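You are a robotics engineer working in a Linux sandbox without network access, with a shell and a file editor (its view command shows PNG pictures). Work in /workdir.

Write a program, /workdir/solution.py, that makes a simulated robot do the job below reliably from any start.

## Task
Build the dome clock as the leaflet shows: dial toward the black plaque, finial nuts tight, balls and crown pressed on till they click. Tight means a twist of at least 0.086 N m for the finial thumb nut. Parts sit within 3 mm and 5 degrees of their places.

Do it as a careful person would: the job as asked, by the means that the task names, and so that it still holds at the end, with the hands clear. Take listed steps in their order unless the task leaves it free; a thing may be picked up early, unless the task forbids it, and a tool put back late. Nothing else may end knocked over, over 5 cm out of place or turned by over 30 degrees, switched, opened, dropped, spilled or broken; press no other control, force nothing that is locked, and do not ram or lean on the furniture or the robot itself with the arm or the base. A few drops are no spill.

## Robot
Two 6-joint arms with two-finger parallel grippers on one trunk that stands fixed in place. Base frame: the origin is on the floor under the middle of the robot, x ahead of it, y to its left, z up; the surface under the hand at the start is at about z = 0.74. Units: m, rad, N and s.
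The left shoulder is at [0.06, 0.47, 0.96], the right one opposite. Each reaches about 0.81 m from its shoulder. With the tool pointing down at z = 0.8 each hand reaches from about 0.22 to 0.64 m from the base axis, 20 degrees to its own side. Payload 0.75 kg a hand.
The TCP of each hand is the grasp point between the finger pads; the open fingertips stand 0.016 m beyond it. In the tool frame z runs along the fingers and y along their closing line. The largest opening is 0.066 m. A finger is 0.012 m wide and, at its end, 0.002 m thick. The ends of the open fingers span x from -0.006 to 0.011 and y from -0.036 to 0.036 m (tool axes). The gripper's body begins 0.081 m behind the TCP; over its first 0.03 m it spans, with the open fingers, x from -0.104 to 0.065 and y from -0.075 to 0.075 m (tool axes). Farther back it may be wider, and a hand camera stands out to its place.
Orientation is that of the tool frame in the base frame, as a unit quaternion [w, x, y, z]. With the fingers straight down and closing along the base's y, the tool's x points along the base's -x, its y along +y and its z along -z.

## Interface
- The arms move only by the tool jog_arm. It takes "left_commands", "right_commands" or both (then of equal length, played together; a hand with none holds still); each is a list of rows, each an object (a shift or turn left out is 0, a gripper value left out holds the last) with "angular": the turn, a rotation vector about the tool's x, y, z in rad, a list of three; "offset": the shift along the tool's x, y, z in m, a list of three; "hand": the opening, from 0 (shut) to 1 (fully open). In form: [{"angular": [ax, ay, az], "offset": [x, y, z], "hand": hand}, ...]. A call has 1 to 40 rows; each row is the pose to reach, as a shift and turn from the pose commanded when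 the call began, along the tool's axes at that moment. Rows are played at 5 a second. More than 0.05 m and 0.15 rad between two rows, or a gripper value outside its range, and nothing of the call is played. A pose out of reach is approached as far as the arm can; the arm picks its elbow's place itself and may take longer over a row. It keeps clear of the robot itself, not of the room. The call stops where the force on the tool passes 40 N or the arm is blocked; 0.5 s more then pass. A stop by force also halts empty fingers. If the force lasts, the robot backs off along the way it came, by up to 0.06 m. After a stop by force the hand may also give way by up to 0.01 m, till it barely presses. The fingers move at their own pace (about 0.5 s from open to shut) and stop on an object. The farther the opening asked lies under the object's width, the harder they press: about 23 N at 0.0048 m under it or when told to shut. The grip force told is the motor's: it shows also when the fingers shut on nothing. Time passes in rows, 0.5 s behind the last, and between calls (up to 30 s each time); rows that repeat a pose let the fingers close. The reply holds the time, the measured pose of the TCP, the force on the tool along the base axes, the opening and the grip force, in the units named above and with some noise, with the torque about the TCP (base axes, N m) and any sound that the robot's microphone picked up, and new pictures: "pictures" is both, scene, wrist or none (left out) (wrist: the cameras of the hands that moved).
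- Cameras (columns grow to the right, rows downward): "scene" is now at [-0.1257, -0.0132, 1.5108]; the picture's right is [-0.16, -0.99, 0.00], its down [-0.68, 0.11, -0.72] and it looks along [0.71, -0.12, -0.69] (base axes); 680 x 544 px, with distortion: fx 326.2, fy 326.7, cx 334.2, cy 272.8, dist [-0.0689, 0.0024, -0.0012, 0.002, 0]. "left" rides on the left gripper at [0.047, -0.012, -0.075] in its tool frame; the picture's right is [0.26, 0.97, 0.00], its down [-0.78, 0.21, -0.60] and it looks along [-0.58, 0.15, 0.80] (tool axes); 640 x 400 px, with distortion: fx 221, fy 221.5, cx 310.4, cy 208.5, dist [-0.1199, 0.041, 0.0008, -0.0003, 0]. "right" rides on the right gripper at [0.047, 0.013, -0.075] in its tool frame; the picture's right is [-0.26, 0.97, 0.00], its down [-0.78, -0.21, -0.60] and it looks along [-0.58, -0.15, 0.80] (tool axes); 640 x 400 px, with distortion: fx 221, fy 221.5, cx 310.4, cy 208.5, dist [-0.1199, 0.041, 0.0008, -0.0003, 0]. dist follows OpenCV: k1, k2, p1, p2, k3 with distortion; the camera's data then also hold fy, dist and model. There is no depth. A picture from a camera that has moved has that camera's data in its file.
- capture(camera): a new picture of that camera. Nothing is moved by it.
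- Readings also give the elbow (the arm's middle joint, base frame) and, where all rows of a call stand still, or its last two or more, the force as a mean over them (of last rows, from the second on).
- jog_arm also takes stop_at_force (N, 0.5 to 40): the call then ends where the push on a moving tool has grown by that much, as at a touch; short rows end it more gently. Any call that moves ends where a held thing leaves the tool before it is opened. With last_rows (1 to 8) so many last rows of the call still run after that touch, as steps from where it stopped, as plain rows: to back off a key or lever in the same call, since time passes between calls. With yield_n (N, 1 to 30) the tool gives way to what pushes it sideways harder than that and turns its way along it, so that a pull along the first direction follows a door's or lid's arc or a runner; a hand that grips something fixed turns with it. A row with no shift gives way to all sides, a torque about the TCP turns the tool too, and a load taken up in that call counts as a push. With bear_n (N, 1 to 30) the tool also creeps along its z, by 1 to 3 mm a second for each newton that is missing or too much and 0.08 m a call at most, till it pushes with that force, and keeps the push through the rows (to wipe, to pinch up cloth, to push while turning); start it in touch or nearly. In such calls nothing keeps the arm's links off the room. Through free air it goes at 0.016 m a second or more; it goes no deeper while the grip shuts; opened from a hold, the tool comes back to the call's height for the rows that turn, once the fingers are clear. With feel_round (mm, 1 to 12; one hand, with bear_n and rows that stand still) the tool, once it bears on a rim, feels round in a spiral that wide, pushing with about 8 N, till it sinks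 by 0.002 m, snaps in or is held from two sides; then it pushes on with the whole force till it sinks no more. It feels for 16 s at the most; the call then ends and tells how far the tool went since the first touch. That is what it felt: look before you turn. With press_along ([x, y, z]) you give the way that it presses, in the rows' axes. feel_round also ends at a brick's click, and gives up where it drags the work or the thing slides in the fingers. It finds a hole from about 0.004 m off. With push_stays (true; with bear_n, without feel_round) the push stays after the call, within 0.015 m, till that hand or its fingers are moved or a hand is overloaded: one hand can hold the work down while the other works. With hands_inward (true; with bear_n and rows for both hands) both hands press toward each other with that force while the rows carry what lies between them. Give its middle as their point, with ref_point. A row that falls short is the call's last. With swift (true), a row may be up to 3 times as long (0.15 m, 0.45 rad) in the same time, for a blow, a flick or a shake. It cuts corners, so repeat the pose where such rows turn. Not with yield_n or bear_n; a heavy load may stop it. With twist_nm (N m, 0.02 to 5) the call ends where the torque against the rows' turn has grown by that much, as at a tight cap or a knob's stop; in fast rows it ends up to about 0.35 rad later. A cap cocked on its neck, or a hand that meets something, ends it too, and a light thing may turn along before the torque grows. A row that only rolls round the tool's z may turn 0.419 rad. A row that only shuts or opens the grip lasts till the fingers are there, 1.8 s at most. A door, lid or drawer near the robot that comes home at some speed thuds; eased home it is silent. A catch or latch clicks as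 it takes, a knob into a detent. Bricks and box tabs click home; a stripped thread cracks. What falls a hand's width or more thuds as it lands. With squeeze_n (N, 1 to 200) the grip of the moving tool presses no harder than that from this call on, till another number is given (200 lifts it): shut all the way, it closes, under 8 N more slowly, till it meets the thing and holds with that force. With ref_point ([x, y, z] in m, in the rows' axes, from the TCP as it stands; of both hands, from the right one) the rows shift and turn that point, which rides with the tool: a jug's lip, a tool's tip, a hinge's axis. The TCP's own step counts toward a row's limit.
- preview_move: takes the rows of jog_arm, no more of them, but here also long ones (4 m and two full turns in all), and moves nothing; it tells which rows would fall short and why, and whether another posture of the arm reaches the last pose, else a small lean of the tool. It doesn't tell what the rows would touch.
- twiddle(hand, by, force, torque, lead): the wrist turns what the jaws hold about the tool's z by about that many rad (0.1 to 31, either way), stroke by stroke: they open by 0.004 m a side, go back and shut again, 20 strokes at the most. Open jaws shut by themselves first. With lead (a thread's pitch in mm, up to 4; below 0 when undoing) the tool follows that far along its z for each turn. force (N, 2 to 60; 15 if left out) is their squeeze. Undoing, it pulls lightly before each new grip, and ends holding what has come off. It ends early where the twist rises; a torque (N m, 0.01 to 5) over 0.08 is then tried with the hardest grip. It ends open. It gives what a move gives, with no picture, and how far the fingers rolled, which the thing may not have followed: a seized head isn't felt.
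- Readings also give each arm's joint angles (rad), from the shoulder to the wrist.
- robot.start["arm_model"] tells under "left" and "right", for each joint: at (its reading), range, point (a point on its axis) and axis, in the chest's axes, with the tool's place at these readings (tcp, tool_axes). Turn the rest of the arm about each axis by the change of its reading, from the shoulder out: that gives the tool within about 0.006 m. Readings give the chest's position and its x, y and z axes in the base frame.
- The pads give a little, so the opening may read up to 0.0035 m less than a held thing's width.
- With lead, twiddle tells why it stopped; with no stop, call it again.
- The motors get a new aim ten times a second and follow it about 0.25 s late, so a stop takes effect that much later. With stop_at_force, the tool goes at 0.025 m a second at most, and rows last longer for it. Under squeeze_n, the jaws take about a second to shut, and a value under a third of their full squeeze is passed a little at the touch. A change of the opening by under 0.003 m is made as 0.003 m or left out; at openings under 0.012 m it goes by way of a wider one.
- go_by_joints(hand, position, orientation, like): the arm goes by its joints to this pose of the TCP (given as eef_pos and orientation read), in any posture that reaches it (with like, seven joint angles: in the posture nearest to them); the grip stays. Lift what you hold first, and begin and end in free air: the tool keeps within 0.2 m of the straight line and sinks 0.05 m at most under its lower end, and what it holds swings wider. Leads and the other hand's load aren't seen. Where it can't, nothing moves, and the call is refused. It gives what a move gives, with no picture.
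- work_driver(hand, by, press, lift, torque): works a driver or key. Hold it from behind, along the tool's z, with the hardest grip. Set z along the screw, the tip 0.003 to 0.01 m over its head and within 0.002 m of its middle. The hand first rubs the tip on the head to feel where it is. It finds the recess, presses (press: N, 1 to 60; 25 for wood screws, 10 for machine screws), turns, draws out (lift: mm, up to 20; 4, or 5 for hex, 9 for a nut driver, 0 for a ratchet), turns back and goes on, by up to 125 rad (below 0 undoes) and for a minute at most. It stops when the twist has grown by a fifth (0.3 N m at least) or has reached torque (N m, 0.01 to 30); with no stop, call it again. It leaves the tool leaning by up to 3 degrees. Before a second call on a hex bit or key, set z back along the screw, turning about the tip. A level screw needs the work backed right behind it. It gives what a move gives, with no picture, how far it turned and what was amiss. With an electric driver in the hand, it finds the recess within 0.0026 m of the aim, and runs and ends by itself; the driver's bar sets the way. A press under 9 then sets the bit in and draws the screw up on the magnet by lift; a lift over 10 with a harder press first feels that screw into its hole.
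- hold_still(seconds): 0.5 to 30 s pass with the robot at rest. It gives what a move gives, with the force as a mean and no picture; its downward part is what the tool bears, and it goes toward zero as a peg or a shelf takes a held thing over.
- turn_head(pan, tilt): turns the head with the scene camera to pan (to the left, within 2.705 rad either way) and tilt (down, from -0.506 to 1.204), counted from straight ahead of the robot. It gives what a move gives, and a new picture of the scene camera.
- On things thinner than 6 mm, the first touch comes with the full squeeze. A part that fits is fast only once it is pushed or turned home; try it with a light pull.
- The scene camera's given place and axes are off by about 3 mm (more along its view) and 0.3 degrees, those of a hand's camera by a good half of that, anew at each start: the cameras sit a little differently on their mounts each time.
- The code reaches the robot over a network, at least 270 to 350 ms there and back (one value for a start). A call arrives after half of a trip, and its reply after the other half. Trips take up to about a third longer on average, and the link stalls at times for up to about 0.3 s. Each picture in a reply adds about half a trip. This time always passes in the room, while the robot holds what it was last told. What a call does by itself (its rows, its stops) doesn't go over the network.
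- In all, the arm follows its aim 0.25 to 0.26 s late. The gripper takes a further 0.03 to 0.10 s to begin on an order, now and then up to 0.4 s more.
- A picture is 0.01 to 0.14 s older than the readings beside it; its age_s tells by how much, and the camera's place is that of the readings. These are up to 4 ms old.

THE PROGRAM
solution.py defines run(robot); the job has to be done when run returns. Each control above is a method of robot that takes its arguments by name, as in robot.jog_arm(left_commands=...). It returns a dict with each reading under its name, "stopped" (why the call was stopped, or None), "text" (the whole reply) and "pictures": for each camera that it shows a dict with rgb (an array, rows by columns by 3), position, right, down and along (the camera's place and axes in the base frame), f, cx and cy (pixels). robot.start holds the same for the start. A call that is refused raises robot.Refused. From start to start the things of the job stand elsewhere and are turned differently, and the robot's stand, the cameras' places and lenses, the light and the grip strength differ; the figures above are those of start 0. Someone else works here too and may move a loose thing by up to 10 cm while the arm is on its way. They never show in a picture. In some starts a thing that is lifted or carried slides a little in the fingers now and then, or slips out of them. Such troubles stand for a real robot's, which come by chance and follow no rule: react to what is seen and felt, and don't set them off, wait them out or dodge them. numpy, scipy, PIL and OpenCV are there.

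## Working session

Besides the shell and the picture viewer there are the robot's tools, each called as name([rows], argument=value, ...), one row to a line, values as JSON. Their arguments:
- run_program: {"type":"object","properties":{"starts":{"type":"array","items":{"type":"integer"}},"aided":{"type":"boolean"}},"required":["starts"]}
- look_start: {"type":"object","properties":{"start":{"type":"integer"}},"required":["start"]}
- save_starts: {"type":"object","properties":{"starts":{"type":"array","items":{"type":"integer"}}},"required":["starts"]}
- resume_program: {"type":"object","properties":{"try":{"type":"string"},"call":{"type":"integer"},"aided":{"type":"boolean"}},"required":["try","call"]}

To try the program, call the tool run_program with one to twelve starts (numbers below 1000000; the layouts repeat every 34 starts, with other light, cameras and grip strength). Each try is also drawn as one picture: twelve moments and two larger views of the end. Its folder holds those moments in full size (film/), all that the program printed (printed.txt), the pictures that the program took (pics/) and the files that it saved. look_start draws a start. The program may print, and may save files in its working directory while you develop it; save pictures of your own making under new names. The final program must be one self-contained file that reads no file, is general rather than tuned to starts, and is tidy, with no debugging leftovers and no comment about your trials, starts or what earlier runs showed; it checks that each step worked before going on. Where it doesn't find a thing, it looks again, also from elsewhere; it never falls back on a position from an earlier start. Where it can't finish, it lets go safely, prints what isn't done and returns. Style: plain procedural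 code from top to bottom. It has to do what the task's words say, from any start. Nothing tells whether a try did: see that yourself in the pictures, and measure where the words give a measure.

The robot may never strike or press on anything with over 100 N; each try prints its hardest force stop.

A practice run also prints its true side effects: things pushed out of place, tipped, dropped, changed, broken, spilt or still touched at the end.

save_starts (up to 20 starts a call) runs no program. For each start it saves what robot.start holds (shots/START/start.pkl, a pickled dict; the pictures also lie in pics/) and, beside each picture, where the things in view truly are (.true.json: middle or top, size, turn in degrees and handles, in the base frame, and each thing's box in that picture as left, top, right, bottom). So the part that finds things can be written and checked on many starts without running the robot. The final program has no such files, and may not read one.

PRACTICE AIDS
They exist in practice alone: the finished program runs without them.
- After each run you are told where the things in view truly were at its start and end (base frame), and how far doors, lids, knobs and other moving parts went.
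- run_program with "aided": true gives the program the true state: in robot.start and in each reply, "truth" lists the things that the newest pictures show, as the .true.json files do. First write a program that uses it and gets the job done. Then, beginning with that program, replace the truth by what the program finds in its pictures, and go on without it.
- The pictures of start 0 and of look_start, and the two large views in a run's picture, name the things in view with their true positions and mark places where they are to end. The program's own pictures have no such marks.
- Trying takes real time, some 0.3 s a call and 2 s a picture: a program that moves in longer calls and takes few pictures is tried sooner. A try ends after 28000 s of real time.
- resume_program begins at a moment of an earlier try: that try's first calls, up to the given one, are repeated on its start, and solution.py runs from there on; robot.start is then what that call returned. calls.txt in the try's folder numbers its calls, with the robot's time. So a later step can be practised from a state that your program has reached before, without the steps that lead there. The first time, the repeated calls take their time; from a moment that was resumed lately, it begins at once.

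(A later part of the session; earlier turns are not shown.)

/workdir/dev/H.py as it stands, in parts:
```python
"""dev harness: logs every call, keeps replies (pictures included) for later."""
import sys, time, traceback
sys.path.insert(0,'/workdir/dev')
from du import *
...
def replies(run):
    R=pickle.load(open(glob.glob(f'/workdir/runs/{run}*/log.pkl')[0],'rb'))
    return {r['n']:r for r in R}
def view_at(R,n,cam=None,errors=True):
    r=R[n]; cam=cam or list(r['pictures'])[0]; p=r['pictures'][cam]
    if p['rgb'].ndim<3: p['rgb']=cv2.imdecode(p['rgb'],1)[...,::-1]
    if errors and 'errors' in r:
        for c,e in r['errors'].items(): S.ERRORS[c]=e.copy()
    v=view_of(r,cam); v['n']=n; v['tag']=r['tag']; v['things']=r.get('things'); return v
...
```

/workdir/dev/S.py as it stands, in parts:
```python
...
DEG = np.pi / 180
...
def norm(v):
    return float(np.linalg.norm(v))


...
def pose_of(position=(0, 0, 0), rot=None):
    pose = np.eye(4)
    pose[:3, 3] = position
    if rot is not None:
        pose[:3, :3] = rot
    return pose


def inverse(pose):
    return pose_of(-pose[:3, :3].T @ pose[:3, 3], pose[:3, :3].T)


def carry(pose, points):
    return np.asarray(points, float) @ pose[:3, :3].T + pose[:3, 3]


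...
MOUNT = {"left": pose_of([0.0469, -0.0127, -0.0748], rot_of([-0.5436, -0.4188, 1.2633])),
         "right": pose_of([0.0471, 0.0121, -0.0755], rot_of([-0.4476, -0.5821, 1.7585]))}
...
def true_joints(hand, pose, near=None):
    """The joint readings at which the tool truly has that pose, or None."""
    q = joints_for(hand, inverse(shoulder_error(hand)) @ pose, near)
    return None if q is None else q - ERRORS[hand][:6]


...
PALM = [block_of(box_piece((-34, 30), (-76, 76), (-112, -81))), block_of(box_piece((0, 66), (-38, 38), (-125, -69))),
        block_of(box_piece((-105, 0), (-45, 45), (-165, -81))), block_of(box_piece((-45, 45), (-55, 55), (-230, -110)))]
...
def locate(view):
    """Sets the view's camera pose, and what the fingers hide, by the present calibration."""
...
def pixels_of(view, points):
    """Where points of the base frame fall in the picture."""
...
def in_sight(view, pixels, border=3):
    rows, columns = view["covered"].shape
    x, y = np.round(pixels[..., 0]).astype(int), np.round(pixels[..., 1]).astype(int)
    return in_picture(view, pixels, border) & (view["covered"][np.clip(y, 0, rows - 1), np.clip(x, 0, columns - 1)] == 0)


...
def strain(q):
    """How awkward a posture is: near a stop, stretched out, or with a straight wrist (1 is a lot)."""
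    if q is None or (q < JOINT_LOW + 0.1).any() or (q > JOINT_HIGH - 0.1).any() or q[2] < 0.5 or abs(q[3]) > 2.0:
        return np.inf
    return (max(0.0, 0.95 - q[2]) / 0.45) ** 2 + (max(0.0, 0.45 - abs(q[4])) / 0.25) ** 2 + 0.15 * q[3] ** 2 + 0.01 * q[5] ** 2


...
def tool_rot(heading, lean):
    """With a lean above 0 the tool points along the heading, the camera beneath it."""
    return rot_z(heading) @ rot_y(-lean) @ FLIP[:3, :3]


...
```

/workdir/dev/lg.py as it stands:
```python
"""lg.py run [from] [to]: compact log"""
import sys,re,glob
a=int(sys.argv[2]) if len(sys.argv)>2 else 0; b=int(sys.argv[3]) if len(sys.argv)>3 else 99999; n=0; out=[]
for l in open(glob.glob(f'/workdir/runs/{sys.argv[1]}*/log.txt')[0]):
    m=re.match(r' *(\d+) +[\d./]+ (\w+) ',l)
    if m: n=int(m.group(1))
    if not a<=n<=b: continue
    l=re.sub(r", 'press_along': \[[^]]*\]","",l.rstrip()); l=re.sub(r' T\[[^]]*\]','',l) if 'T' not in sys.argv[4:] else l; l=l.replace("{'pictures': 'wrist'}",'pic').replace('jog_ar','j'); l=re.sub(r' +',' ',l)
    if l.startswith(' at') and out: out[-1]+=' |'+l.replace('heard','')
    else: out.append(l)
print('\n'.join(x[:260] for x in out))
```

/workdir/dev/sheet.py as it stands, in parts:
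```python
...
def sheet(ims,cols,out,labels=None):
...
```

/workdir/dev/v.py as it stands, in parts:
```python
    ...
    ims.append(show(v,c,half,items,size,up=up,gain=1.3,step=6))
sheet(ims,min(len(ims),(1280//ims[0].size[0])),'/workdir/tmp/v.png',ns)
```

run_program(starts=[102,103,104,105,106,107,108,109,110,111,112,113])

```text
start 102: the program ran to its end; ended at 39 s after 22 calls; force stops 0; side effects: none; picture: runs/027_start102/film.png
truly, at the start (base frame, m): clock base middle [0.615, -0.067, 0.796], turned 2.0 degrees; pendulum middle [0.465, 0.044, 0.772], turned 25.0 degrees; clock pillar middle [0.45, 0.317, 0.783], turned -98.0 degrees; clock pillar middle [0.442, 0.261, 0.783], turned -98.0 degrees; clock platform middle [0.502, 0.274, 0.766], turned -98.0 degrees; clock movement middle [0.441, -0.118, 0.776], turned 53.0 degrees; glass dome middle [0.626, -0.333, 0.851], turned -145.0 degrees; pendulum ball middle [0.503, -0.105, 0.749], turned 106.0 degrees; pendulum ball middle [0.363, 0.02, 0.749], turned -75.0 degrees; pendulum ball middle [0.63, 0.115, 0.749], turned 76.0 degrees; pendulum ball middle [0.609, 0.351, 0.749], turned 34.0 degrees; finial thumb nut middle [0.431, -0.213, 0.748], turned -145.0 degrees; finial thumb nut middle [0.354, -0.051, 0.748], turned -8.0 degrees; clock crown middle [0.366, -0.146, 0.748], turned 83.0 degrees; crown block middle [0.41, -0.34, 0.749], turned -90.0 degrees; clock parts board middle [0.438, 0.233, 0.751], turned -98.0 degrees
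truly, at the end (base frame, m): clock base middle [0.615, -0.067, 0.796], turned 2.0 degrees; pendulum middle [0.465, 0.044, 0.772], turned 25.0 degrees; clock pillar middle [0.45, 0.317, 0.783], turned -98.0 degrees; clock pillar middle [0.442, 0.261, 0.783], turned -98.0 degrees; clock platform middle [0.502, 0.274, 0.766], turned -98.0 degrees; clock movement middle [0.441, -0.118, 0.776], turned 53.0 degrees; glass dome middle [0.626, -0.333, 0.851], turned -145.0 degrees; pendulum ball middle [0.503, -0.105, 0.749], turned 106.0 degrees; pendulum ball middle [0.363, 0.02, 0.749], turned -75.0 degrees; pendulum ball middle [0.63, 0.115, 0.749], turned 76.0 degrees; pendulum ball middle [0.609, 0.351, 0.749], turned 34.0 degrees; finial thumb nut middle [0.431, -0.213, 0.748], turned -145.0 degrees; finial thumb nut middle [0.354, -0.051, 0.748], turned -8.0 degrees; clock crown middle [0.366, -0.146, 0.748], turned 83.0 degrees; crown block middle [0.41, -0.34, 0.749], turned -90.0 degrees

start 103: the program ran to its end; ended at 37 s after 22 calls; force stops 0; side effects: none; picture: runs/027_start103/film.png
truly, at the start (base frame, m): clock base middle [0.501, -0.049, 0.796], turned -168.0 degrees; pendulum middle [0.336, -0.001, 0.772], turned -47.0 degrees; clock pillar middle [0.501, 0.318, 0.783], turned -93.0 degrees; clock pillar middle [0.497, 0.262, 0.783], turned -93.0 degrees; clock platform middle [0.556, 0.28, 0.766], turned -93.0 degrees; clock movement middle [0.344, -0.17, 0.776], turned 43.0 degrees; glass dome middle [0.541, -0.409, 0.851], turned 131.0 degrees; pendulum ball middle [0.366, 0.313, 0.749], turned -112.0 degrees; pendulum ball middle [0.238, 0.099, 0.749], turned 43.0 degrees; pendulum ball middle [0.295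, 0.172, 0.749], turned 121.0 degrees; pendulum ball middle [0.279, 0.386, 0.749], turned 13.0 degrees; finial thumb nut middle [0.307, -0.234, 0.748], turned 159.0 degrees; finial thumb nut middle [0.456, -0.23, 0.748], turned 128.0 degrees; clock crown middle [0.398, -0.315, 0.748], turned 7.0 degrees; crown block middle [0.31, -0.29, 0.749], turned -90.0 degrees; clock parts board middle [0.496, 0.233, 0.751], turned -93.0 degrees
truly, at the end (base frame, m): clock base middle [0.501, -0.049, 0.796], turned -168.0 degrees; pendulum middle [0.336, -0.001, 0.772], turned -47.0 degrees; clock pillar middle [0.501, 0.318, 0.783], turned -93.0 degrees; clock pillar middle [0.497, 0.262, 0.783], turned -93.0 degrees; clock platform middle [0.556, 0.28, 0.766], turned -93.0 degrees; clock movement middle [0.344, -0.17, 0.776], turned 43.0 degrees; glass dome middle [0.541, -0.409, 0.851], turned 131.0 degrees; pendulum ball middle [0.366, 0.313, 0.749], turned -112.0 degrees; pendulum ball middle [0.238, 0.099, 0.749], turned 43.0 degrees; pendulum ball middle [0.295, 0.172, 0.749], turned 121.0 degrees; pendulum ball middle [0.279, 0.386, 0.749], turned 13.0 degrees; finial thumb nut middle [0.307, -0.234, 0.748], turned 159.0 degrees; finial thumb nut middle [0.456, -0.23, 0.748], turned 128.0 degrees; clock crown middle [0.398, -0.315, 0.748], turned 7.0 degrees; crown block middle [0.31, -0.29, 0.749], turned -90.0 degrees; leaflet middle [0.753, 0.057, 0.873], turned -93.0 degrees

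start 104: the program ran to its end; ended at 39 s after 22 calls; force stops 0; side effects: none; picture: runs/027_start104/film.png
truly, at the start (base frame, m): clock base middle [0.573, 0.013, 0.796], turned 131.0 degrees; pendulum middle [0.489, 0.494, 0.772], turned 24.0 degrees; clock pillar middle [0.433, 0.341, 0.783], turned -92.0 degrees; clock pillar middle [0.431, 0.285, 0.783], turned -92.0 degrees; clock platform middle [0.49, 0.304, 0.766], turned -92.0 degrees; clock movement middle [0.325, -0.011, 0.776], turned -83.0 degrees; glass dome middle [0.638, -0.314, 0.851], turned 58.0 degrees; pendulum ball middle [0.621, 0.339, 0.749], turned 52.0 degrees; pendulum ball middle [0.582, 0.23, 0.749], turned -117.0 degrees; pendulum ball middle [0.368, 0.073, 0.749], turned 67.0 degrees; pendulum ball middle [0.407, -0.061, 0.749], turned 57.0 degrees; finial thumb nut middle [0.427, -0.01, 0.748], turned 160.0 degrees; finial thumb nut middle [0.577, -0.157, 0.748], turned 99.0 degrees; clock crown middle [0.368, -0.319, 0.748], turned 33.0 degrees; clock parts board middle [0.43, 0.256, 0.751], turned -92.0 degrees; crown block middle [0.41, -0.24, 0.749], turned -90.0 degrees
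truly, at the end (base frame, m): clock base middle [0.573, 0.013, 0.796], turned 131.0 degrees; pendulum middle [0.489, 0.494, 0.772], turned 24.0 degrees; clock pillar middle [0.433, 0.341, 0.783], turned -92.0 degrees; clock pillar middle [0.431, 0.285, 0.783], turned -92.0 degrees; clock platform middle [0.49, 0.304, 0.766], turned -92.0 degrees; clock movement middle [0.325, -0.011, 0.776], turned -83.0 degrees; glass dome middle [0.638, -0.314, 0.851], turned 58.0 degrees; pendulum ball middle [0.621, 0.339, 0.749], turned 52.0 degrees; pendulum ball middle [0.582, 0.23, 0.749], turned -117.0 degrees; pendulum ball middle [0.368, 0.073, 0.749], turned 67.0 degrees; pendulum ball middle [0.407, -0.061, 0.749], turned 57.0 degrees; finial thumb nut middle [0.427, -0.01, 0.748], turned 160.0 degrees; finial thumb nut middle [0.577, -0.157, 0.748], turned 99.0 degrees; clock crown middle [0.368, -0.319, 0.748], turned 33.0 degrees; crown block middle [0.41, -0.24, 0.749], turned -90.0 degrees

start 105: the program ran to its end; ended at 37 s after 22 calls; force stops 0; side effects: none; picture: runs/027_start105/film.png
truly, at the start (base frame, m): clock base middle [0.344, -0.008, 0.796], turned 99.0 degrees; pendulum middle [0.304, 0.488, 0.772], turned -58.0 degrees; clock pillar middle [0.355, 0.371, 0.783], turned -92.0 degrees; clock pillar middle [0.353, 0.315, 0.783], turned -92.0 degrees; clock platform middle [0.412, 0.334, 0.766], turned -92.0 degrees; clock movement middle [0.485, 0.021, 0.776], turned -16.0 degrees; glass dome middle [0.422, -0.354, 0.851], turned -18.0 degrees; pendulum ball middle [0.276, 0.25, 0.757], turned 72.0 degrees; pendulum ball middle [0.235, 0.422, 0.749], turned 3.0 degrees; pendulum ball middle [0.397, 0.17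, 0.757], turned 122.0 degrees; pendulum ball middle [0.542, 0.082, 0.749], turned 52.0 degrees; finial thumb nut middle [0.222, 0.048, 0.748], turned -48.0 degrees; finial thumb nut middle [0.25, -0.361, 0.748], turned 88.0 degrees; clock crown middle [0.341, -0.218, 0.748], turned 36.0 degrees; crown block middle [0.26, -0.24, 0.749], turned -90.0 degrees; clock parts board middle [0.352, 0.286, 0.751], turned -92.0 degrees
truly, at the end (base frame, m): clock base middle [0.344, -0.008, 0.796], turned 99.0 degrees; pendulum middle [0.304, 0.488, 0.772], turned -58.0 degrees; clock pillar middle [0.355, 0.371, 0.783], turned -92.0 degrees; clock pillar middle [0.353, 0.315, 0.783], turned -92.0 degrees; clock platform middle [0.412, 0.334, 0.766], turned -92.0 degrees; clock movement middle [0.485, 0.021, 0.776], turned -16.0 degrees; glass dome middle [0.422, -0.354, 0.851], turned -18.0 degrees; pendulum ball middle [0.276, 0.25, 0.757], turned 72.0 degrees; pendulum ball middle [0.235, 0.422, 0.749], turned 3.0 degrees; pendulum ball middle [0.397, 0.17, 0.757], turned 122.0 degrees; pendulum ball middle [0.542, 0.082, 0.749], turned 52.0 degrees; finial thumb nut middle [0.222, 0.048, 0.748], turned -48.0 degrees; finial thumb nut middle [0.25, -0.361, 0.748], turned 88.0 degrees; clock crown middle [0.341, -0.218, 0.748], turned 36.0 degrees; crown block middle [0.26, -0.24, 0.749], turned -90.0 degrees; clock parts board middle [0.352, 0.286, 0.751], turned -92.0 degrees

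start 106: the program ran to its end; ended at 40 s after 22 calls; force stops 0; side effects: none; picture: runs/027_start106/film.png
truly, at the start (base frame, m): clock base middle [0.391, -0.087, 0.796], turned 161.0 degrees; pendulum middle [0.564, -0.041, 0.772], turned -177.0 degrees; clock pillar middle [0.459, 0.255, 0.783], turned -72.0 degrees; clock pillar middle [0.476, 0.202, 0.783], turned -72.0 degrees; clock platform middle [0.525, 0.24, 0.766], turned -72.0 degrees; clock movement middle [0.659, -0.195, 0.776], turned -153.0 degrees; glass dome middle [0.55, -0.392, 0.851], turned -161.0 degrees; pendulum ball middle [0.314, 0.285, 0.749], turned 170.0 degrees; pendulum ball middle [0.567, 0.042, 0.75], turned -104.0 degrees; pendulum ball middle [0.326, 0.156, 0.749], turned 122.0 degrees; pendulum ball middle [0.277, 0.087, 0.749], turned -60.0 degrees; finial thumb nut middle [0.34, -0.393, 0.748], turned -88.0 degrees; finial thumb nut middle [0.249, -0.034, 0.748], turned -10.0 degrees; clock crown middle [0.26, -0.361, 0.748], turned 144.0 degrees; crown block middle [0.31, -0.29, 0.749], turned -90.0 degrees; clock parts board middle [0.485, 0.174, 0.751], turned -72.0 degrees
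truly, at the end (base frame, m): clock base middle [0.391, -0.087, 0.796], turned 161.0 degrees; pendulum middle [0.564, -0.041, 0.772], turned -177.0 degrees; clock pillar middle [0.459, 0.255, 0.783], turned -72.0 degrees; clock pillar middle [0.476, 0.202, 0.783], turned -72.0 degrees; clock platform middle [0.525, 0.24, 0.766], turned -72.0 degrees; clock movement middle [0.659, -0.195, 0.776], turned -153.0 degrees; glass dome middle [0.55, -0.392, 0.851], turned -161.0 degrees; pendulum ball middle [0.314, 0.285, 0.749], turned 170.0 degrees; pendulum ball middle [0.567, 0.042, 0.75], turned -104.0 degrees; pendulum ball middle [0.326, 0.156, 0.749], turned 122.0 degrees; pendulum ball middle [0.277, 0.087, 0.749], turned -60.0 degrees; finial thumb nut middle [0.34, -0.393, 0.748], turned -88.0 degrees; finial thumb nut middle [0.249, -0.034, 0.748], turned -10.0 degrees; clock crown middle [0.26, -0.361, 0.748], turned 144.0 degrees; crown block middle [0.31, -0.29, 0.749], turned -90.0 degrees

start 107: the program ran to its end; ended at 37 s after 22 calls; force stops 0; side effects: none; picture: runs/027_start107/film.png
truly, at the start (base frame, m): clock base middle [0.528, -0.096, 0.796], turned -90.0 degrees; pendulum middle [0.64, 0.065, 0.772], turned -57.0 degrees; clock pillar middle [0.5, 0.3, 0.783], turned -90.0 degrees; clock pillar middle [0.5, 0.244, 0.783], turned -90.0 degrees; clock platform middle [0.558, 0.265, 0.766], turned -90.0 degrees; clock movement middle [0.673, -0.171, 0.776], turned 145.0 degrees; glass dome middle [0.574, -0.317, 0.851], turned -62.0 degrees; pendulum ball middle [0.36, 0.138, 0.749], turned -135.0 degrees; pendulum ball middle [0.479, 0.056, 0.749], turned 159.0 degrees; pendulum ball middle [0.525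, 0.174, 0.757], turned -151.0 degrees; pendulum ball middle [0.675, 0.217, 0.749], turned 22.0 degrees; finial thumb nut middle [0.405, -0.133, 0.748], turned 173.0 degrees; finial thumb nut middle [0.347, -0.278, 0.748], turned 20.0 degrees; clock crown middle [0.361, -0.202, 0.748], turned -57.0 degrees; crown block middle [0.41, -0.34, 0.749], turned -90.0 degrees
truly, at the end (base frame, m): clock base middle [0.528, -0.096, 0.796], turned -90.0 degrees; pendulum middle [0.64, 0.065, 0.772], turned -57.0 degrees; clock pillar middle [0.5, 0.3, 0.783], turned -90.0 degrees; clock pillar middle [0.5, 0.244, 0.783], turned -90.0 degrees; clock platform middle [0.558, 0.265, 0.766], turned -90.0 degrees; clock movement middle [0.673, -0.171, 0.776], turned 145.0 degrees; glass dome middle [0.574, -0.317, 0.851], turned -62.0 degrees; pendulum ball middle [0.36, 0.138, 0.749], turned -135.0 degrees; pendulum ball middle [0.479, 0.056, 0.749], turned 159.0 degrees; pendulum ball middle [0.525, 0.174, 0.757], turned -151.0 degrees; pendulum ball middle [0.675, 0.217, 0.749], turned 22.0 degrees; finial thumb nut middle [0.405, -0.133, 0.748], turned 173.0 degrees; finial thumb nut middle [0.347, -0.278, 0.748], turned 20.0 degrees; clock crown middle [0.361, -0.202, 0.748], turned -57.0 degrees; crown block middle [0.41, -0.34, 0.749], turned -90.0 degrees

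start 108: the program ran to its end; ended at 37 s after 22 calls; force stops 0; side effects: none; picture: runs/027_start108/film.png
truly, at the start (base frame, m): clock base middle [0.493, -0.025, 0.796], turned 178.0 degrees; pendulum middle [0.601, 0.135, 0.772], turned -113.0 degrees; clock pillar middle [0.45, 0.3, 0.783], turned -96.0 degrees; clock pillar middle [0.444, 0.244, 0.783], turned -96.0 degrees; clock platform middle [0.504, 0.259, 0.766], turned -96.0 degrees; clock movement middle [0.412, -0.157, 0.776], turned -179.0 degrees; glass dome middle [0.504, -0.293, 0.851], turned -135.0 degrees; pendulum ball middle [0.62, 0.316, 0.749], turned -47.0 degrees; pendulum ball middle [0.626, 0.207, 0.749], turned 126.0 degrees; pendulum ball middle [0.428, 0.391, 0.749], turned -52.0 degrees; pendulum ball middle [0.387, 0.178, 0.757], turned -29.0 degrees; finial thumb nut middle [0.301, -0.089, 0.748], turned -99.0 degrees; finial thumb nut middle [0.372, 0.052, 0.748], turned -128.0 degrees; clock crown middle [0.342, -0.151, 0.748], turned 178.0 degrees; clock parts board middle [0.441, 0.215, 0.751], turned -96.0 degrees; crown block middle [0.36, -0.29, 0.749], turned -90.0 degrees
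truly, at the end (base frame, m): clock base middle [0.493, -0.025, 0.796], turned 178.0 degrees; pendulum middle [0.601, 0.135, 0.772], turned -113.0 degrees; clock pillar middle [0.45, 0.3, 0.783], turned -96.0 degrees; clock pillar middle [0.444, 0.244, 0.783], turned -96.0 degrees; clock platform middle [0.504, 0.259, 0.766], turned -96.0 degrees; clock movement middle [0.412, -0.157, 0.776], turned -179.0 degrees; glass dome middle [0.504, -0.293, 0.851], turned -135.0 degrees; pendulum ball middle [0.62, 0.316, 0.749], turned -47.0 degrees; pendulum ball middle [0.626, 0.207, 0.749], turned 126.0 degrees; pendulum ball middle [0.428, 0.391, 0.749], turned -52.0 degrees; pendulum ball middle [0.387, 0.178, 0.757], turned -29.0 degrees; finial thumb nut middle [0.301, -0.089, 0.748], turned -99.0 degrees; finial thumb nut middle [0.372, 0.052, 0.748], turned -128.0 degrees; clock crown middle [0.342, -0.151, 0.748], turned 178.0 degrees; crown block middle [0.36, -0.29, 0.749], turned -90.0 degrees

start 109: the program ran to its end; ended at 39 s after 22 calls; force stops 0; side effects: none; picture: runs/027_start109/film.png
truly, at the start (base frame, m): clock base middle [0.513, -0.002, 0.796], turned -175.0 degrees; pendulum middle [0.365, 0.142, 0.772], turned -180.0 degrees; clock pillar middle [0.5, 0.485, 0.783], turned -90.0 degrees; clock pillar middle [0.5, 0.429, 0.783], turned -90.0 degrees; clock platform middle [0.558, 0.45, 0.766], turned -90.0 degrees; clock movement middle [0.376, -0.062, 0.776], turned -128.0 degrees; glass dome middle [0.48, -0.242, 0.851], turned -15.0 degrees; pendulum ball middle [0.487, 0.286, 0.757], turned 178.0 degrees; pendulum ball middle [0.312, 0.229, 0.749], turned 60.0 degrees; pendulum ball middle [0.254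, 0.403, 0.749], turned 140.0 degrees; pendulum ball middle [0.258, 0.354, 0.749], turned 4.0 degrees; finial thumb nut middle [0.44, 0.243, 0.748], turned 100.0 degrees; finial thumb nut middle [0.284, -0.077, 0.748], turned -22.0 degrees; clock crown middle [0.389, 0.055, 0.748], turned -30.0 degrees; crown block middle [0.31, -0.19, 0.749], turned -90.0 degrees; clock parts board middle [0.501, 0.4, 0.751], turned -90.0 degrees
truly, at the end (base frame, m): clock base middle [0.513, -0.002, 0.796], turned -175.0 degrees; pendulum middle [0.365, 0.142, 0.772], turned -180.0 degrees; clock pillar middle [0.5, 0.485, 0.783], turned -90.0 degrees; clock pillar middle [0.5, 0.429, 0.783], turned -90.0 degrees; clock platform middle [0.558, 0.45, 0.766], turned -90.0 degrees; clock movement middle [0.376, -0.062, 0.776], turned -128.0 degrees; glass dome middle [0.48, -0.242, 0.851], turned -15.0 degrees; pendulum ball middle [0.487, 0.286, 0.757], turned 178.0 degrees; pendulum ball middle [0.312, 0.229, 0.749], turned 60.0 degrees; pendulum ball middle [0.254, 0.403, 0.749], turned 140.0 degrees; pendulum ball middle [0.258, 0.354, 0.749], turned 4.0 degrees; finial thumb nut middle [0.44, 0.243, 0.748], turned 100.0 degrees; finial thumb nut middle [0.284, -0.077, 0.748], turned -22.0 degrees; clock crown middle [0.389, 0.055, 0.748], turned -30.0 degrees; crown block middle [0.31, -0.19, 0.749], turned -90.0 degrees

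start 110: the program ran to its end; ended at 39 s after 22 calls; force stops 0; side effects: none; picture: runs/027_start110/film.png
truly, at the start (base frame, m): clock base middle [0.497, 0.106, 0.796], turned -41.0 degrees; pendulum middle [0.556, 0.366, 0.772], turned -99.0 degrees; clock pillar middle [0.4, 0.5, 0.783], turned -90.0 degrees; clock pillar middle [0.4, 0.444, 0.783], turned -90.0 degrees; clock platform middle [0.458, 0.465, 0.766], turned -90.0 degrees; clock movement middle [0.287, 0.031, 0.776], turned 37.0 degrees; glass dome middle [0.465, -0.253, 0.851], turned -159.0 degrees; pendulum ball middle [0.43, 0.27, 0.749], turned 83.0 degrees; pendulum ball middle [0.531, 0.264, 0.749], turned -111.0 degrees; pendulum ball middle [0.297, 0.191, 0.749], turned -143.0 degrees; pendulum ball middle [0.266, 0.491, 0.749], turned 123.0 degrees; finial thumb nut middle [0.466, -0.092, 0.748], turned -163.0 degrees; finial thumb nut middle [0.225, -0.088, 0.748], turned -72.0 degrees; clock crown middle [0.328, -0.219, 0.748], turned -122.0 degrees; crown block middle [0.31, -0.14, 0.749], turned -90.0 degrees; clock parts board middle [0.4, 0.415, 0.751], turned -90.0 degrees
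truly, at the end (base frame, m): clock base middle [0.497, 0.106, 0.796], turned -41.0 degrees; pendulum middle [0.556, 0.366, 0.772], turned -99.0 degrees; clock pillar middle [0.4, 0.5, 0.783], turned -90.0 degrees; clock pillar middle [0.4, 0.444, 0.783], turned -90.0 degrees; clock platform middle [0.458, 0.465, 0.766], turned -90.0 degrees; clock movement middle [0.287, 0.031, 0.776], turned 37.0 degrees; glass dome middle [0.465, -0.253, 0.851], turned -159.0 degrees; pendulum ball middle [0.43, 0.27, 0.749], turned 83.0 degrees; pendulum ball middle [0.531, 0.264, 0.749], turned -111.0 degrees; pendulum ball middle [0.297, 0.191, 0.749], turned -143.0 degrees; pendulum ball middle [0.266, 0.491, 0.749], turned 123.0 degrees; finial thumb nut middle [0.466, -0.092, 0.748], turned -163.0 degrees; finial thumb nut middle [0.225, -0.088, 0.748], turned -72.0 degrees; clock crown middle [0.328, -0.219, 0.748], turned -122.0 degrees; crown block middle [0.31, -0.14, 0.749], turned -90.0 degrees; clock parts board middle [0.4, 0.415, 0.751], turned -90.0 degrees

start 111: the program ran to its end; ended at 38 s after 22 calls; force stops 0; side effects: none; picture: runs/027_start111/film.png
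truly, at the start (base frame, m): clock base middle [0.465, 0.134, 0.796], turned -179.0 degrees; pendulum middle [0.538, 0.451, 0.772], turned 167.0 degrees; clock pillar middle [0.375, 0.452, 0.783], turned -85.0 degrees; clock pillar middle [0.38, 0.397, 0.783], turned -85.0 degrees; clock platform middle [0.436, 0.422, 0.766], turned -85.0 degrees; clock movement middle [0.323, 0.165, 0.776], turned 159.0 degrees; glass dome middle [0.56, -0.256, 0.851], turned -41.0 degrees; pendulum ball middle [0.293, 0.585, 0.749], turned 88.0 degrees; pendulum ball middle [0.427, 0.262, 0.757], turned 30.0 degrees; pendulum ball middle [0.521, 0.283, 0.749], turned 105.0 degrees; pendulum ball middle [0.258, 0.426, 0.749], turned -52.0 degrees; finial thumb nut middle [0.37, -0.201, 0.748], turned -57.0 degrees; finial thumb nut middle [0.321, -0.066, 0.748], turned -166.0 degrees; clock crown middle [0.323, -0.305, 0.748], turned -165.0 degrees; clock parts board middle [0.383, 0.368, 0.751], turned -85.0 degrees; crown block middle [0.31, -0.19, 0.749], turned -90.0 degrees
truly, at the end (base frame, m): clock base middle [0.465, 0.134, 0.796], turned -179.0 degrees; pendulum middle [0.538, 0.451, 0.772], turned 167.0 degrees; clock pillar middle [0.375, 0.452, 0.783], turned -85.0 degrees; clock pillar middle [0.38, 0.397, 0.783], turned -85.0 degrees; clock platform middle [0.436, 0.422, 0.766], turned -85.0 degrees; clock movement middle [0.323, 0.165, 0.776], turned 159.0 degrees; glass dome middle [0.56, -0.256, 0.851], turned -41.0 degrees; pendulum ball middle [0.293, 0.585, 0.749], turned 88.0 degrees; pendulum ball middle [0.427, 0.262, 0.757], turned 30.0 degrees; pendulum ball middle [0.521, 0.283, 0.749], turned 105.0 degrees; pendulum ball middle [0.258, 0.426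, 0.749], turned -52.0 degrees; finial thumb nut middle [0.37, -0.201, 0.748], turned -57.0 degrees; finial thumb nut middle [0.321, -0.066, 0.748], turned -166.0 degrees; clock crown middle [0.323, -0.305, 0.748], turned -165.0 degrees; crown block middle [0.31, -0.19, 0.749], turned -90.0 degrees; clock parts board middle [0.383, 0.368, 0.751], turned -85.0 degrees

start 112: the program ran to its end; ended at 40 s after 22 calls; force stops 0; side effects: none; picture: runs/027_start112/film.png
truly, at the start (base frame, m): clock base middle [0.466, 0.121, 0.796], turned -174.0 degrees; pendulum middle [0.31, 0.044, 0.772], turned 148.0 degrees; clock pillar middle [0.468, 0.51, 0.783], turned -90.0 degrees; clock pillar middle [0.468, 0.454, 0.783], turned -90.0 degrees; clock platform middle [0.526, 0.475, 0.766], turned -90.0 degrees; clock movement middle [0.504, -0.103, 0.776], turned 87.0 degrees; glass dome middle [0.658, -0.142, 0.851], turned 164.0 degrees; pendulum ball middle [0.492, 0.273, 0.749], turned 164.0 degrees; pendulum ball middle [0.625, 0.221, 0.749], turned -9.0 degrees; pendulum ball middle [0.32, 0.368, 0.749], turned -58.0 degrees; pendulum ball middle [0.454, 0.604, 0.749], turned 139.0 degrees; finial thumb nut middle [0.306, 0.17, 0.748], turned -18.0 degrees; finial thumb nut middle [0.285, -0.164, 0.748], turned 103.0 degrees; clock crown middle [0.523, 0.003, 0.748], turned 0.0 degrees; crown block middle [0.36, -0.14, 0.749], turned -90.0 degrees; clock parts board middle [0.469, 0.425, 0.751], turned -90.0 degrees
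truly, at the end (base frame, m): clock base middle [0.466, 0.121, 0.796], turned -174.0 degrees; pendulum middle [0.31, 0.044, 0.772], turned 148.0 degrees; clock pillar middle [0.468, 0.51, 0.783], turned -90.0 degrees; clock pillar middle [0.468, 0.454, 0.783], turned -90.0 degrees; clock platform middle [0.526, 0.475, 0.766], turned -90.0 degrees; clock movement middle [0.504, -0.103, 0.776], turned 87.0 degrees; glass dome middle [0.658, -0.142, 0.851], turned 164.0 degrees; pendulum ball middle [0.492, 0.273, 0.749], turned 164.0 degrees; pendulum ball middle [0.625, 0.221, 0.749], turned -9.0 degrees; pendulum ball middle [0.32, 0.368, 0.749], turned -58.0 degrees; pendulum ball middle [0.454, 0.604, 0.749], turned 139.0 degrees; finial thumb nut middle [0.306, 0.17, 0.748], turned -18.0 degrees; finial thumb nut middle [0.285, -0.164, 0.748], turned 103.0 degrees; clock crown middle [0.523, 0.003, 0.748], turned 0.0 degrees; crown block middle [0.36, -0.14, 0.749], turned -90.0 degrees

start 113: the program ran to its end; ended at 37 s after 22 calls; force stops 0; side effects: none; picture: runs/027_start113/film.png
truly, at the start (base frame, m): clock base middle [0.46, 0.152, 0.796], turned 0.0 degrees; pendulum middle [0.339, 0.369, 0.772], turned 79.0 degrees; clock pillar middle [0.45, 0.45, 0.783], turned -90.0 degrees; clock pillar middle [0.45, 0.394, 0.783], turned -90.0 degrees; clock platform middle [0.508, 0.415, 0.766], turned -90.0 degrees; clock movement middle [0.444, -0.038, 0.776], turned 27.0 degrees; glass dome middle [0.628, -0.23, 0.851], turned -106.0 degrees; pendulum ball middle [0.585, 0.35, 0.749], turned 103.0 degrees; pendulum ball middle [0.47, 0.275, 0.757], turned 117.0 degrees; pendulum ball middle [0.29, 0.27, 0.749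], turned 5.0 degrees; pendulum ball middle [0.345, 0.219, 0.749], turned -101.0 degrees; finial thumb nut middle [0.379, -0.035, 0.748], turned -105.0 degrees; finial thumb nut middle [0.296, 0.075, 0.748], turned 179.0 degrees; clock crown middle [0.523, 0.0, 0.748], turned -58.0 degrees; crown block middle [0.36, -0.19, 0.749], turned -90.0 degrees; clock parts board middle [0.45, 0.365, 0.751], turned -90.0 degrees
truly, at the end (base frame, m): clock base middle [0.46, 0.152, 0.796], turned 0.0 degrees; pendulum middle [0.339, 0.369, 0.772], turned 79.0 degrees; clock pillar middle [0.45, 0.45, 0.783], turned -90.0 degrees; clock pillar middle [0.45, 0.394, 0.783], turned -90.0 degrees; clock platform middle [0.508, 0.415, 0.766], turned -90.0 degrees; clock movement middle [0.444, -0.038, 0.776], turned 27.0 degrees; glass dome middle [0.628, -0.23, 0.851], turned -106.0 degrees; pendulum ball middle [0.585, 0.35, 0.749], turned 103.0 degrees; pendulum ball middle [0.47, 0.275, 0.757], turned 117.0 degrees; pendulum ball middle [0.29, 0.27, 0.749], turned 5.0 degrees; pendulum ball middle [0.345, 0.219, 0.749], turned -101.0 degrees; finial thumb nut middle [0.379, -0.035, 0.748], turned -105.0 degrees; finial thumb nut middle [0.296, 0.075, 0.748], turned 179.0 degrees; clock crown middle [0.523, 0.0, 0.748], turned -58.0 degrees; crown block middle [0.36, -0.19, 0.749], turned -90.0 degrees
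```

```bash
cd /workdir; tail -n1 runs/02[7-9]*/log.txt runs/03*/log.txt | grep real | tr '\n' ' '; ls runs | tail -13; python3 dev/lg.py $(ls runs | tail -1) | cut -c1-150
```

```text
real time 26 real time 25 real time 26 real time 25 real time 28 real time 29 real time 25 real time 28 real time 27 real time 22 real time 24 real time 23 026_start46
027_start102
027_start103
027_start104
027_start105
027_start106
027_start107
027_start108
027_start109
027_start110
027_start111
027_start112
027_start113
 1 0.9/0 j1 L [ 351.1 302.7 1060.8] F[-2.1, 1.5, -2.7] w66.0 g0.2
 2 2.6/1 go_by_0 L [ 210.7 454.9 1114.9] F[0.5, -0.5, 1.4] w66.0 g0.1
 3 3.7/2 j1 R [ 344.2 -71.4 1061.3] F[-3.5, -5.5, -2.5] w66.0 g0.1
 4 6.1/3 go_by_0 R [ 210.7 -455. 1115. ] F[1.4, 1.2, 2.7] w66.0 g0.0
## scene
 5 7.4/5 turn_h0 {'pan': 0.0, 'tilt': 0.85}
## high
 6 9.5/6 go_by_0 L [ 358.9 360.8 1029.7] F[-3.6, 1.0, -2.0] w66.0 g0.0
 7 10.5/7 j1 L [ 359.4 360.3 1029.2] F[-3.1, 1.7, -2.3] w66.0 g0.0 pic
 8 13.0/8 go_by_0 L [ 429.1 160.3 1029.4] F[-3.9, 3.6, -2.5] w66.0 g0.1
 9 14.0/9 j1 L [ 428.9 159. 1029.2] F[-3.1, 1.7, -0.7] w66.0 g0.1 pic
 10 16.2/10 go_by_0 L [ 319.2 100.5 1029.4] F[-3.5, 3.8, -2.2] w66.0 g0.1
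 11 17.2/11 j1 L [ 319.3 100.5 1029.5] F[-3.0, 3.6, -1.7] w66.0 g0.0 pic
 12 19.7/12 go_by_0 L [ 459.5 220.7 1029.1] F[-3.6, 3.0, -1.8] w66.0 g0.1
 13 20.7/13 j1 L [ 459.6 220.7 1029.1] F[-4.5, 3.2, -1.8] w66.0 g0.1 pic
## high
 14 23.3/14 go_by_0 L [ 210.4 455.1 1115. ] F[1.6, -0.1, 1.9] w66.0 g0.0
 15 25.2/15 go_by_0 R [ 359.2 -360.5 1029.4] F[-3.7, -1.2, -1.4] w66.0 g0.2
 16 26.2/17 j1 R [ 359.6 -360.4 1029.4] F[-3.5, -1.4, -2.5] w66.0 g0.0 pic
 17 28.7/18 go_by_0 R [ 428.9 -160.5 1029.4] F[-4.8, -3.4, -1.1] w66.0 g0.1
 18 29.7/19 j1 R [ 429.1 -160.4 1029.5] F[-3.5, -3.0, -1.3] w66.0 g0.2 pic
 19 32.0/20 go_by_0 R [ 319.7 -100.1 1029.3] F[-3.4, -4.8, -1.4] w66.0 g0.0
 20 33.0/21 j1 R [ 319.8 -100. 1029.4] F[-2.4, -3.4, -0.8] w66.0 g0.1 pic
 21 35.4/22 go_by_0 R [ 459.9 -220.9 1028.8] F[-5.9, -4.3, -3.0] w66.0 g0.2
 22 36.5/23 j1 R [ 460. -220.9 1029. ] F[-4.9, -3.9, -1.0] w66.0 g0.0 pic
real time 23tail: cannot open 'runs/03*/log.txt' for reading: No such file or directory
```

```bash
cd /workdir; cat > tmp/s2.py <<'E'
import sys; sys.path.insert(0,'/workdir/dev')
from H import *
R=replies(sys.argv[1]); ims=[]
for n,r in R.items():
    if n and r.get('pictures'):
        v=view_at(R,n); ims.append(Image.fromarray(np.clip(v['rgb'],0,255).astype(np.uint8)))
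ims[0]=ims[0].crop((20,80,660,480))
sheet([ims[k] for k in (0,1,2,3,4,7)],2,'tmp/v.png')
E
python3 tmp/s2.py 027_start107
```

```text
(no output)
```

View /workdir/tmp/v.png

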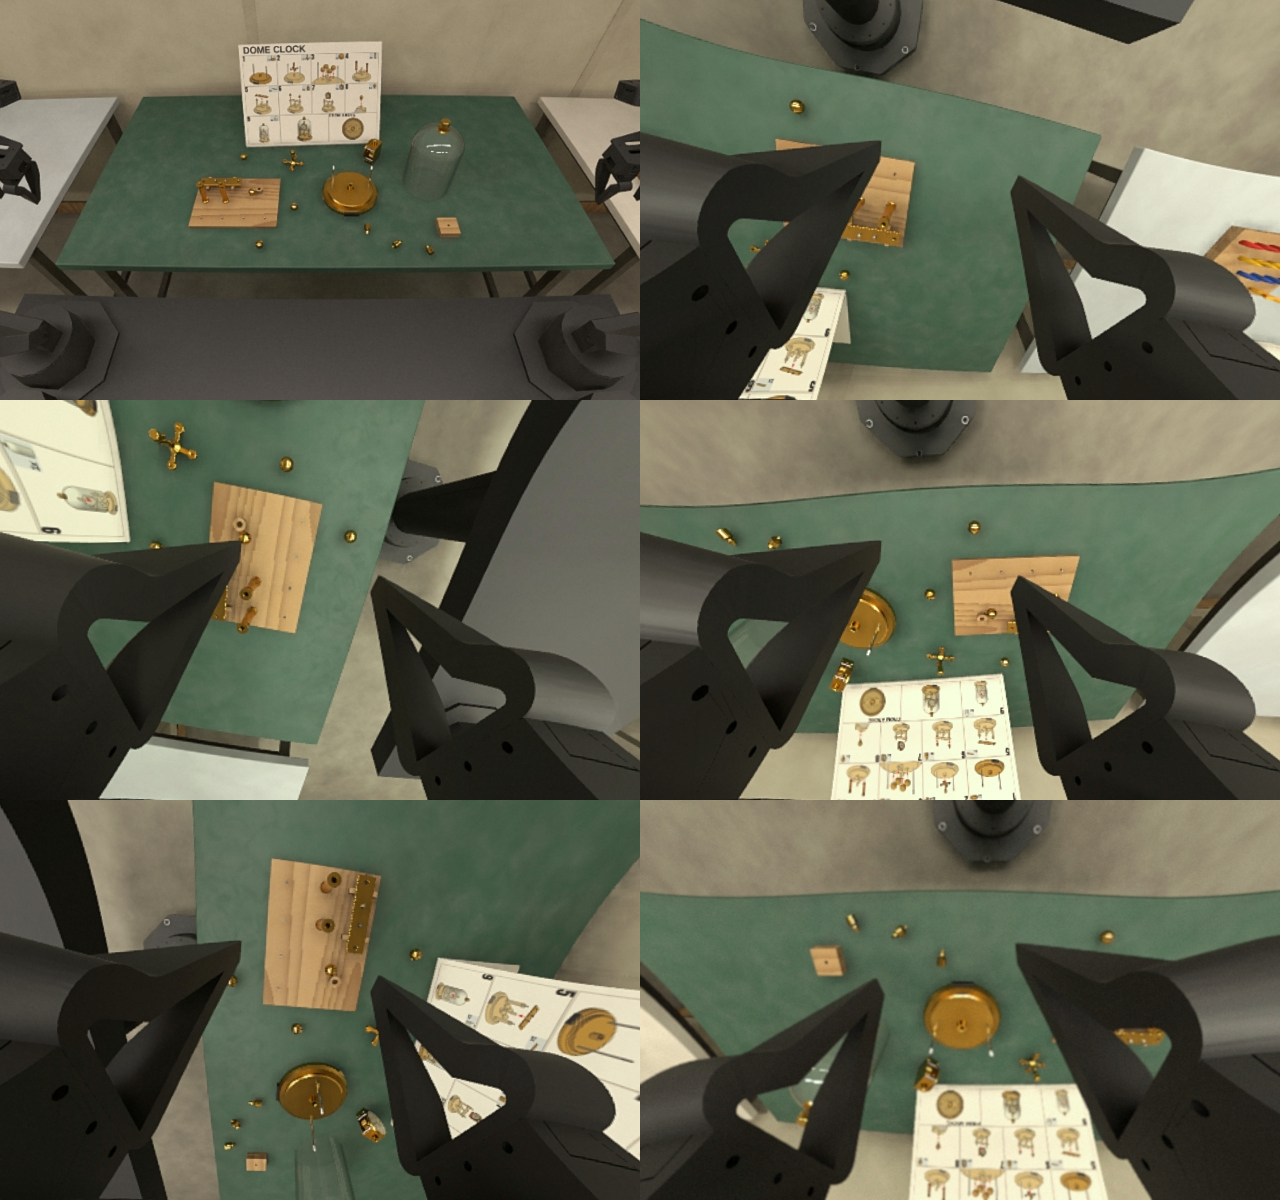

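```bash
cd /workdir; cat > tmp/s3.py <<'E'
import sys; sys.path.insert(0,'/workdir/dev')
from H import *
R=replies('027_start107'); v=view_at(R,7); h='left'
g=np.stack(np.meshgrid(np.arange(.22,.70,.02),np.arange(-.6,.601,.02)),-1).reshape(-1,2); ny=61
G=np.c_[g,np.full(len(g),.75)]; K=np.c_[g,np.full(len(g),.95)]
mir=np.arange(len(g)).reshape(ny,-1)[::-1].ravel()
wt=np.where(np.abs(g[:,1])<.45,1,.5); wk=(np.abs(g[:,1])>.1)&(np.abs(g[:,1])<.48)&(g[:,0]>.3)
for op in (.066,0):
    v['opening']=op; locate(v); C=[]
    for x in np.arange(.22,.48,.06):
      for y in np.arange(.04,.5,.08):
        for head in range(-120,121,30):
          for lean in (-15,0,15,30):
            T=pose_of([x,y,1.03],tool_rot(head*DEG,lean*DEG)); q=true_joints(h,T)
            if strain(q)>.4 or max(carry(T,b['corners'])[:,0].max() for b in PALM)>.55: continue
            v['pose']=T@MOUNT[h]; e=v['pose'][:3,3]
            f=lambda P:in_sight(v,pixels_of(v,P),10)*(carry(inverse(v['pose']),P)[:,2]>.5*np.linalg.norm(P-e,axis=1))*np.minimum((.38/np.linalg.norm(P-e,axis=1))**3,1)
            C.append(((round(x,2),round(y,2),head,lean),f(G),f(K),q))
    A=np.array([c[1]+c[1][mir] for c in C]); B=np.array([c[2]+c[2][mir] for c in C])
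    S_=lambda a,b:(wt*np.log(.15+np.minimum(a,2.5))).sum(-1)/wt.sum()+.5*(wk*np.log(.15+np.minimum(b,2))).sum(-1)/wk.sum()
    for n in (3,4):
        ch=list(range(n))
        for it in range(4*n):
            o=[c for k,c in enumerate(ch) if k!=it%n]; ch[it%n]=int(S_(A+A[o].sum(0),B+B[o].sum(0)).argmax())
        a,b=A[ch].sum(0),B[ch].sum(0); print(op,n,'%.2f'%S_(a,b),np.percentile(a,[1,10,50]),np.percentile(b[wk],[1,10,50]))
        for c in ch: print('   ',*C[c][0],C[c][3])
E
python3 tmp/s3.py
```

```text
0.066 3 0.95 [0.29 0.86 1.88] [0.21 1.   2.  ]
    0.46 0.36 -90 -15 [ 0.38  0.25  1.37 -0.24  1.63 -1.19]
    0.4 0.28 0 -15 [0.45 0.26 1.35 0.12 1.77 0.46]
    0.4 0.2 -30 -15 [0.66 0.46 1.05 0.04 1.9  0.14]
0.066 4 1.17 [0.46 1.29 2.42] [1.   1.79 3.  ]
    0.46 0.44 -90 0 [ 0.07  0.14  1.49 -0.    1.51 -1.5 ]
    0.4 0.44 -120 -15 [ 0.23 -0.11  1.82 -0.26  1.36 -1.82]
    0.4 0.12 30 0 [ 0.8   0.47  1.   -0.    1.67  1.32]
    0.4 0.2 -30 -15 [0.66 0.46 1.05 0.04 1.9  0.14]
0 3 0.57 [0.   0.61 1.38] [0.   0.45 1.32]
    0.34 0.12 0 15 [ 0.99  0.2   1.43 -0.22  1.37  1.02]
    0.34 0.2 -30 -15 [0.74 0.28 1.32 0.06 1.8  0.22]
    0.4 0.2 -30 30 [ 0.71 -0.06  1.83 -0.13  0.86  0.25]
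0 4 0.91 [0.17 0.69 1.96] [0.18 0.94 1.92]
    0.4 0.04 -30 30 [ 0.98  0.34  1.29 -0.26  1.04  0.54]
    0.4 0.36 -120 -15 [ 0.46 -0.02  1.72 -0.26  1.43 -1.6 ]
    0.4 0.2 -30 -15 [0.66 0.46 1.05 0.04 1.9  0.14]
    0.22 0.04 0 30 [ 1.43  0.26  1.41 -0.53  1.41  1.5 ]
```

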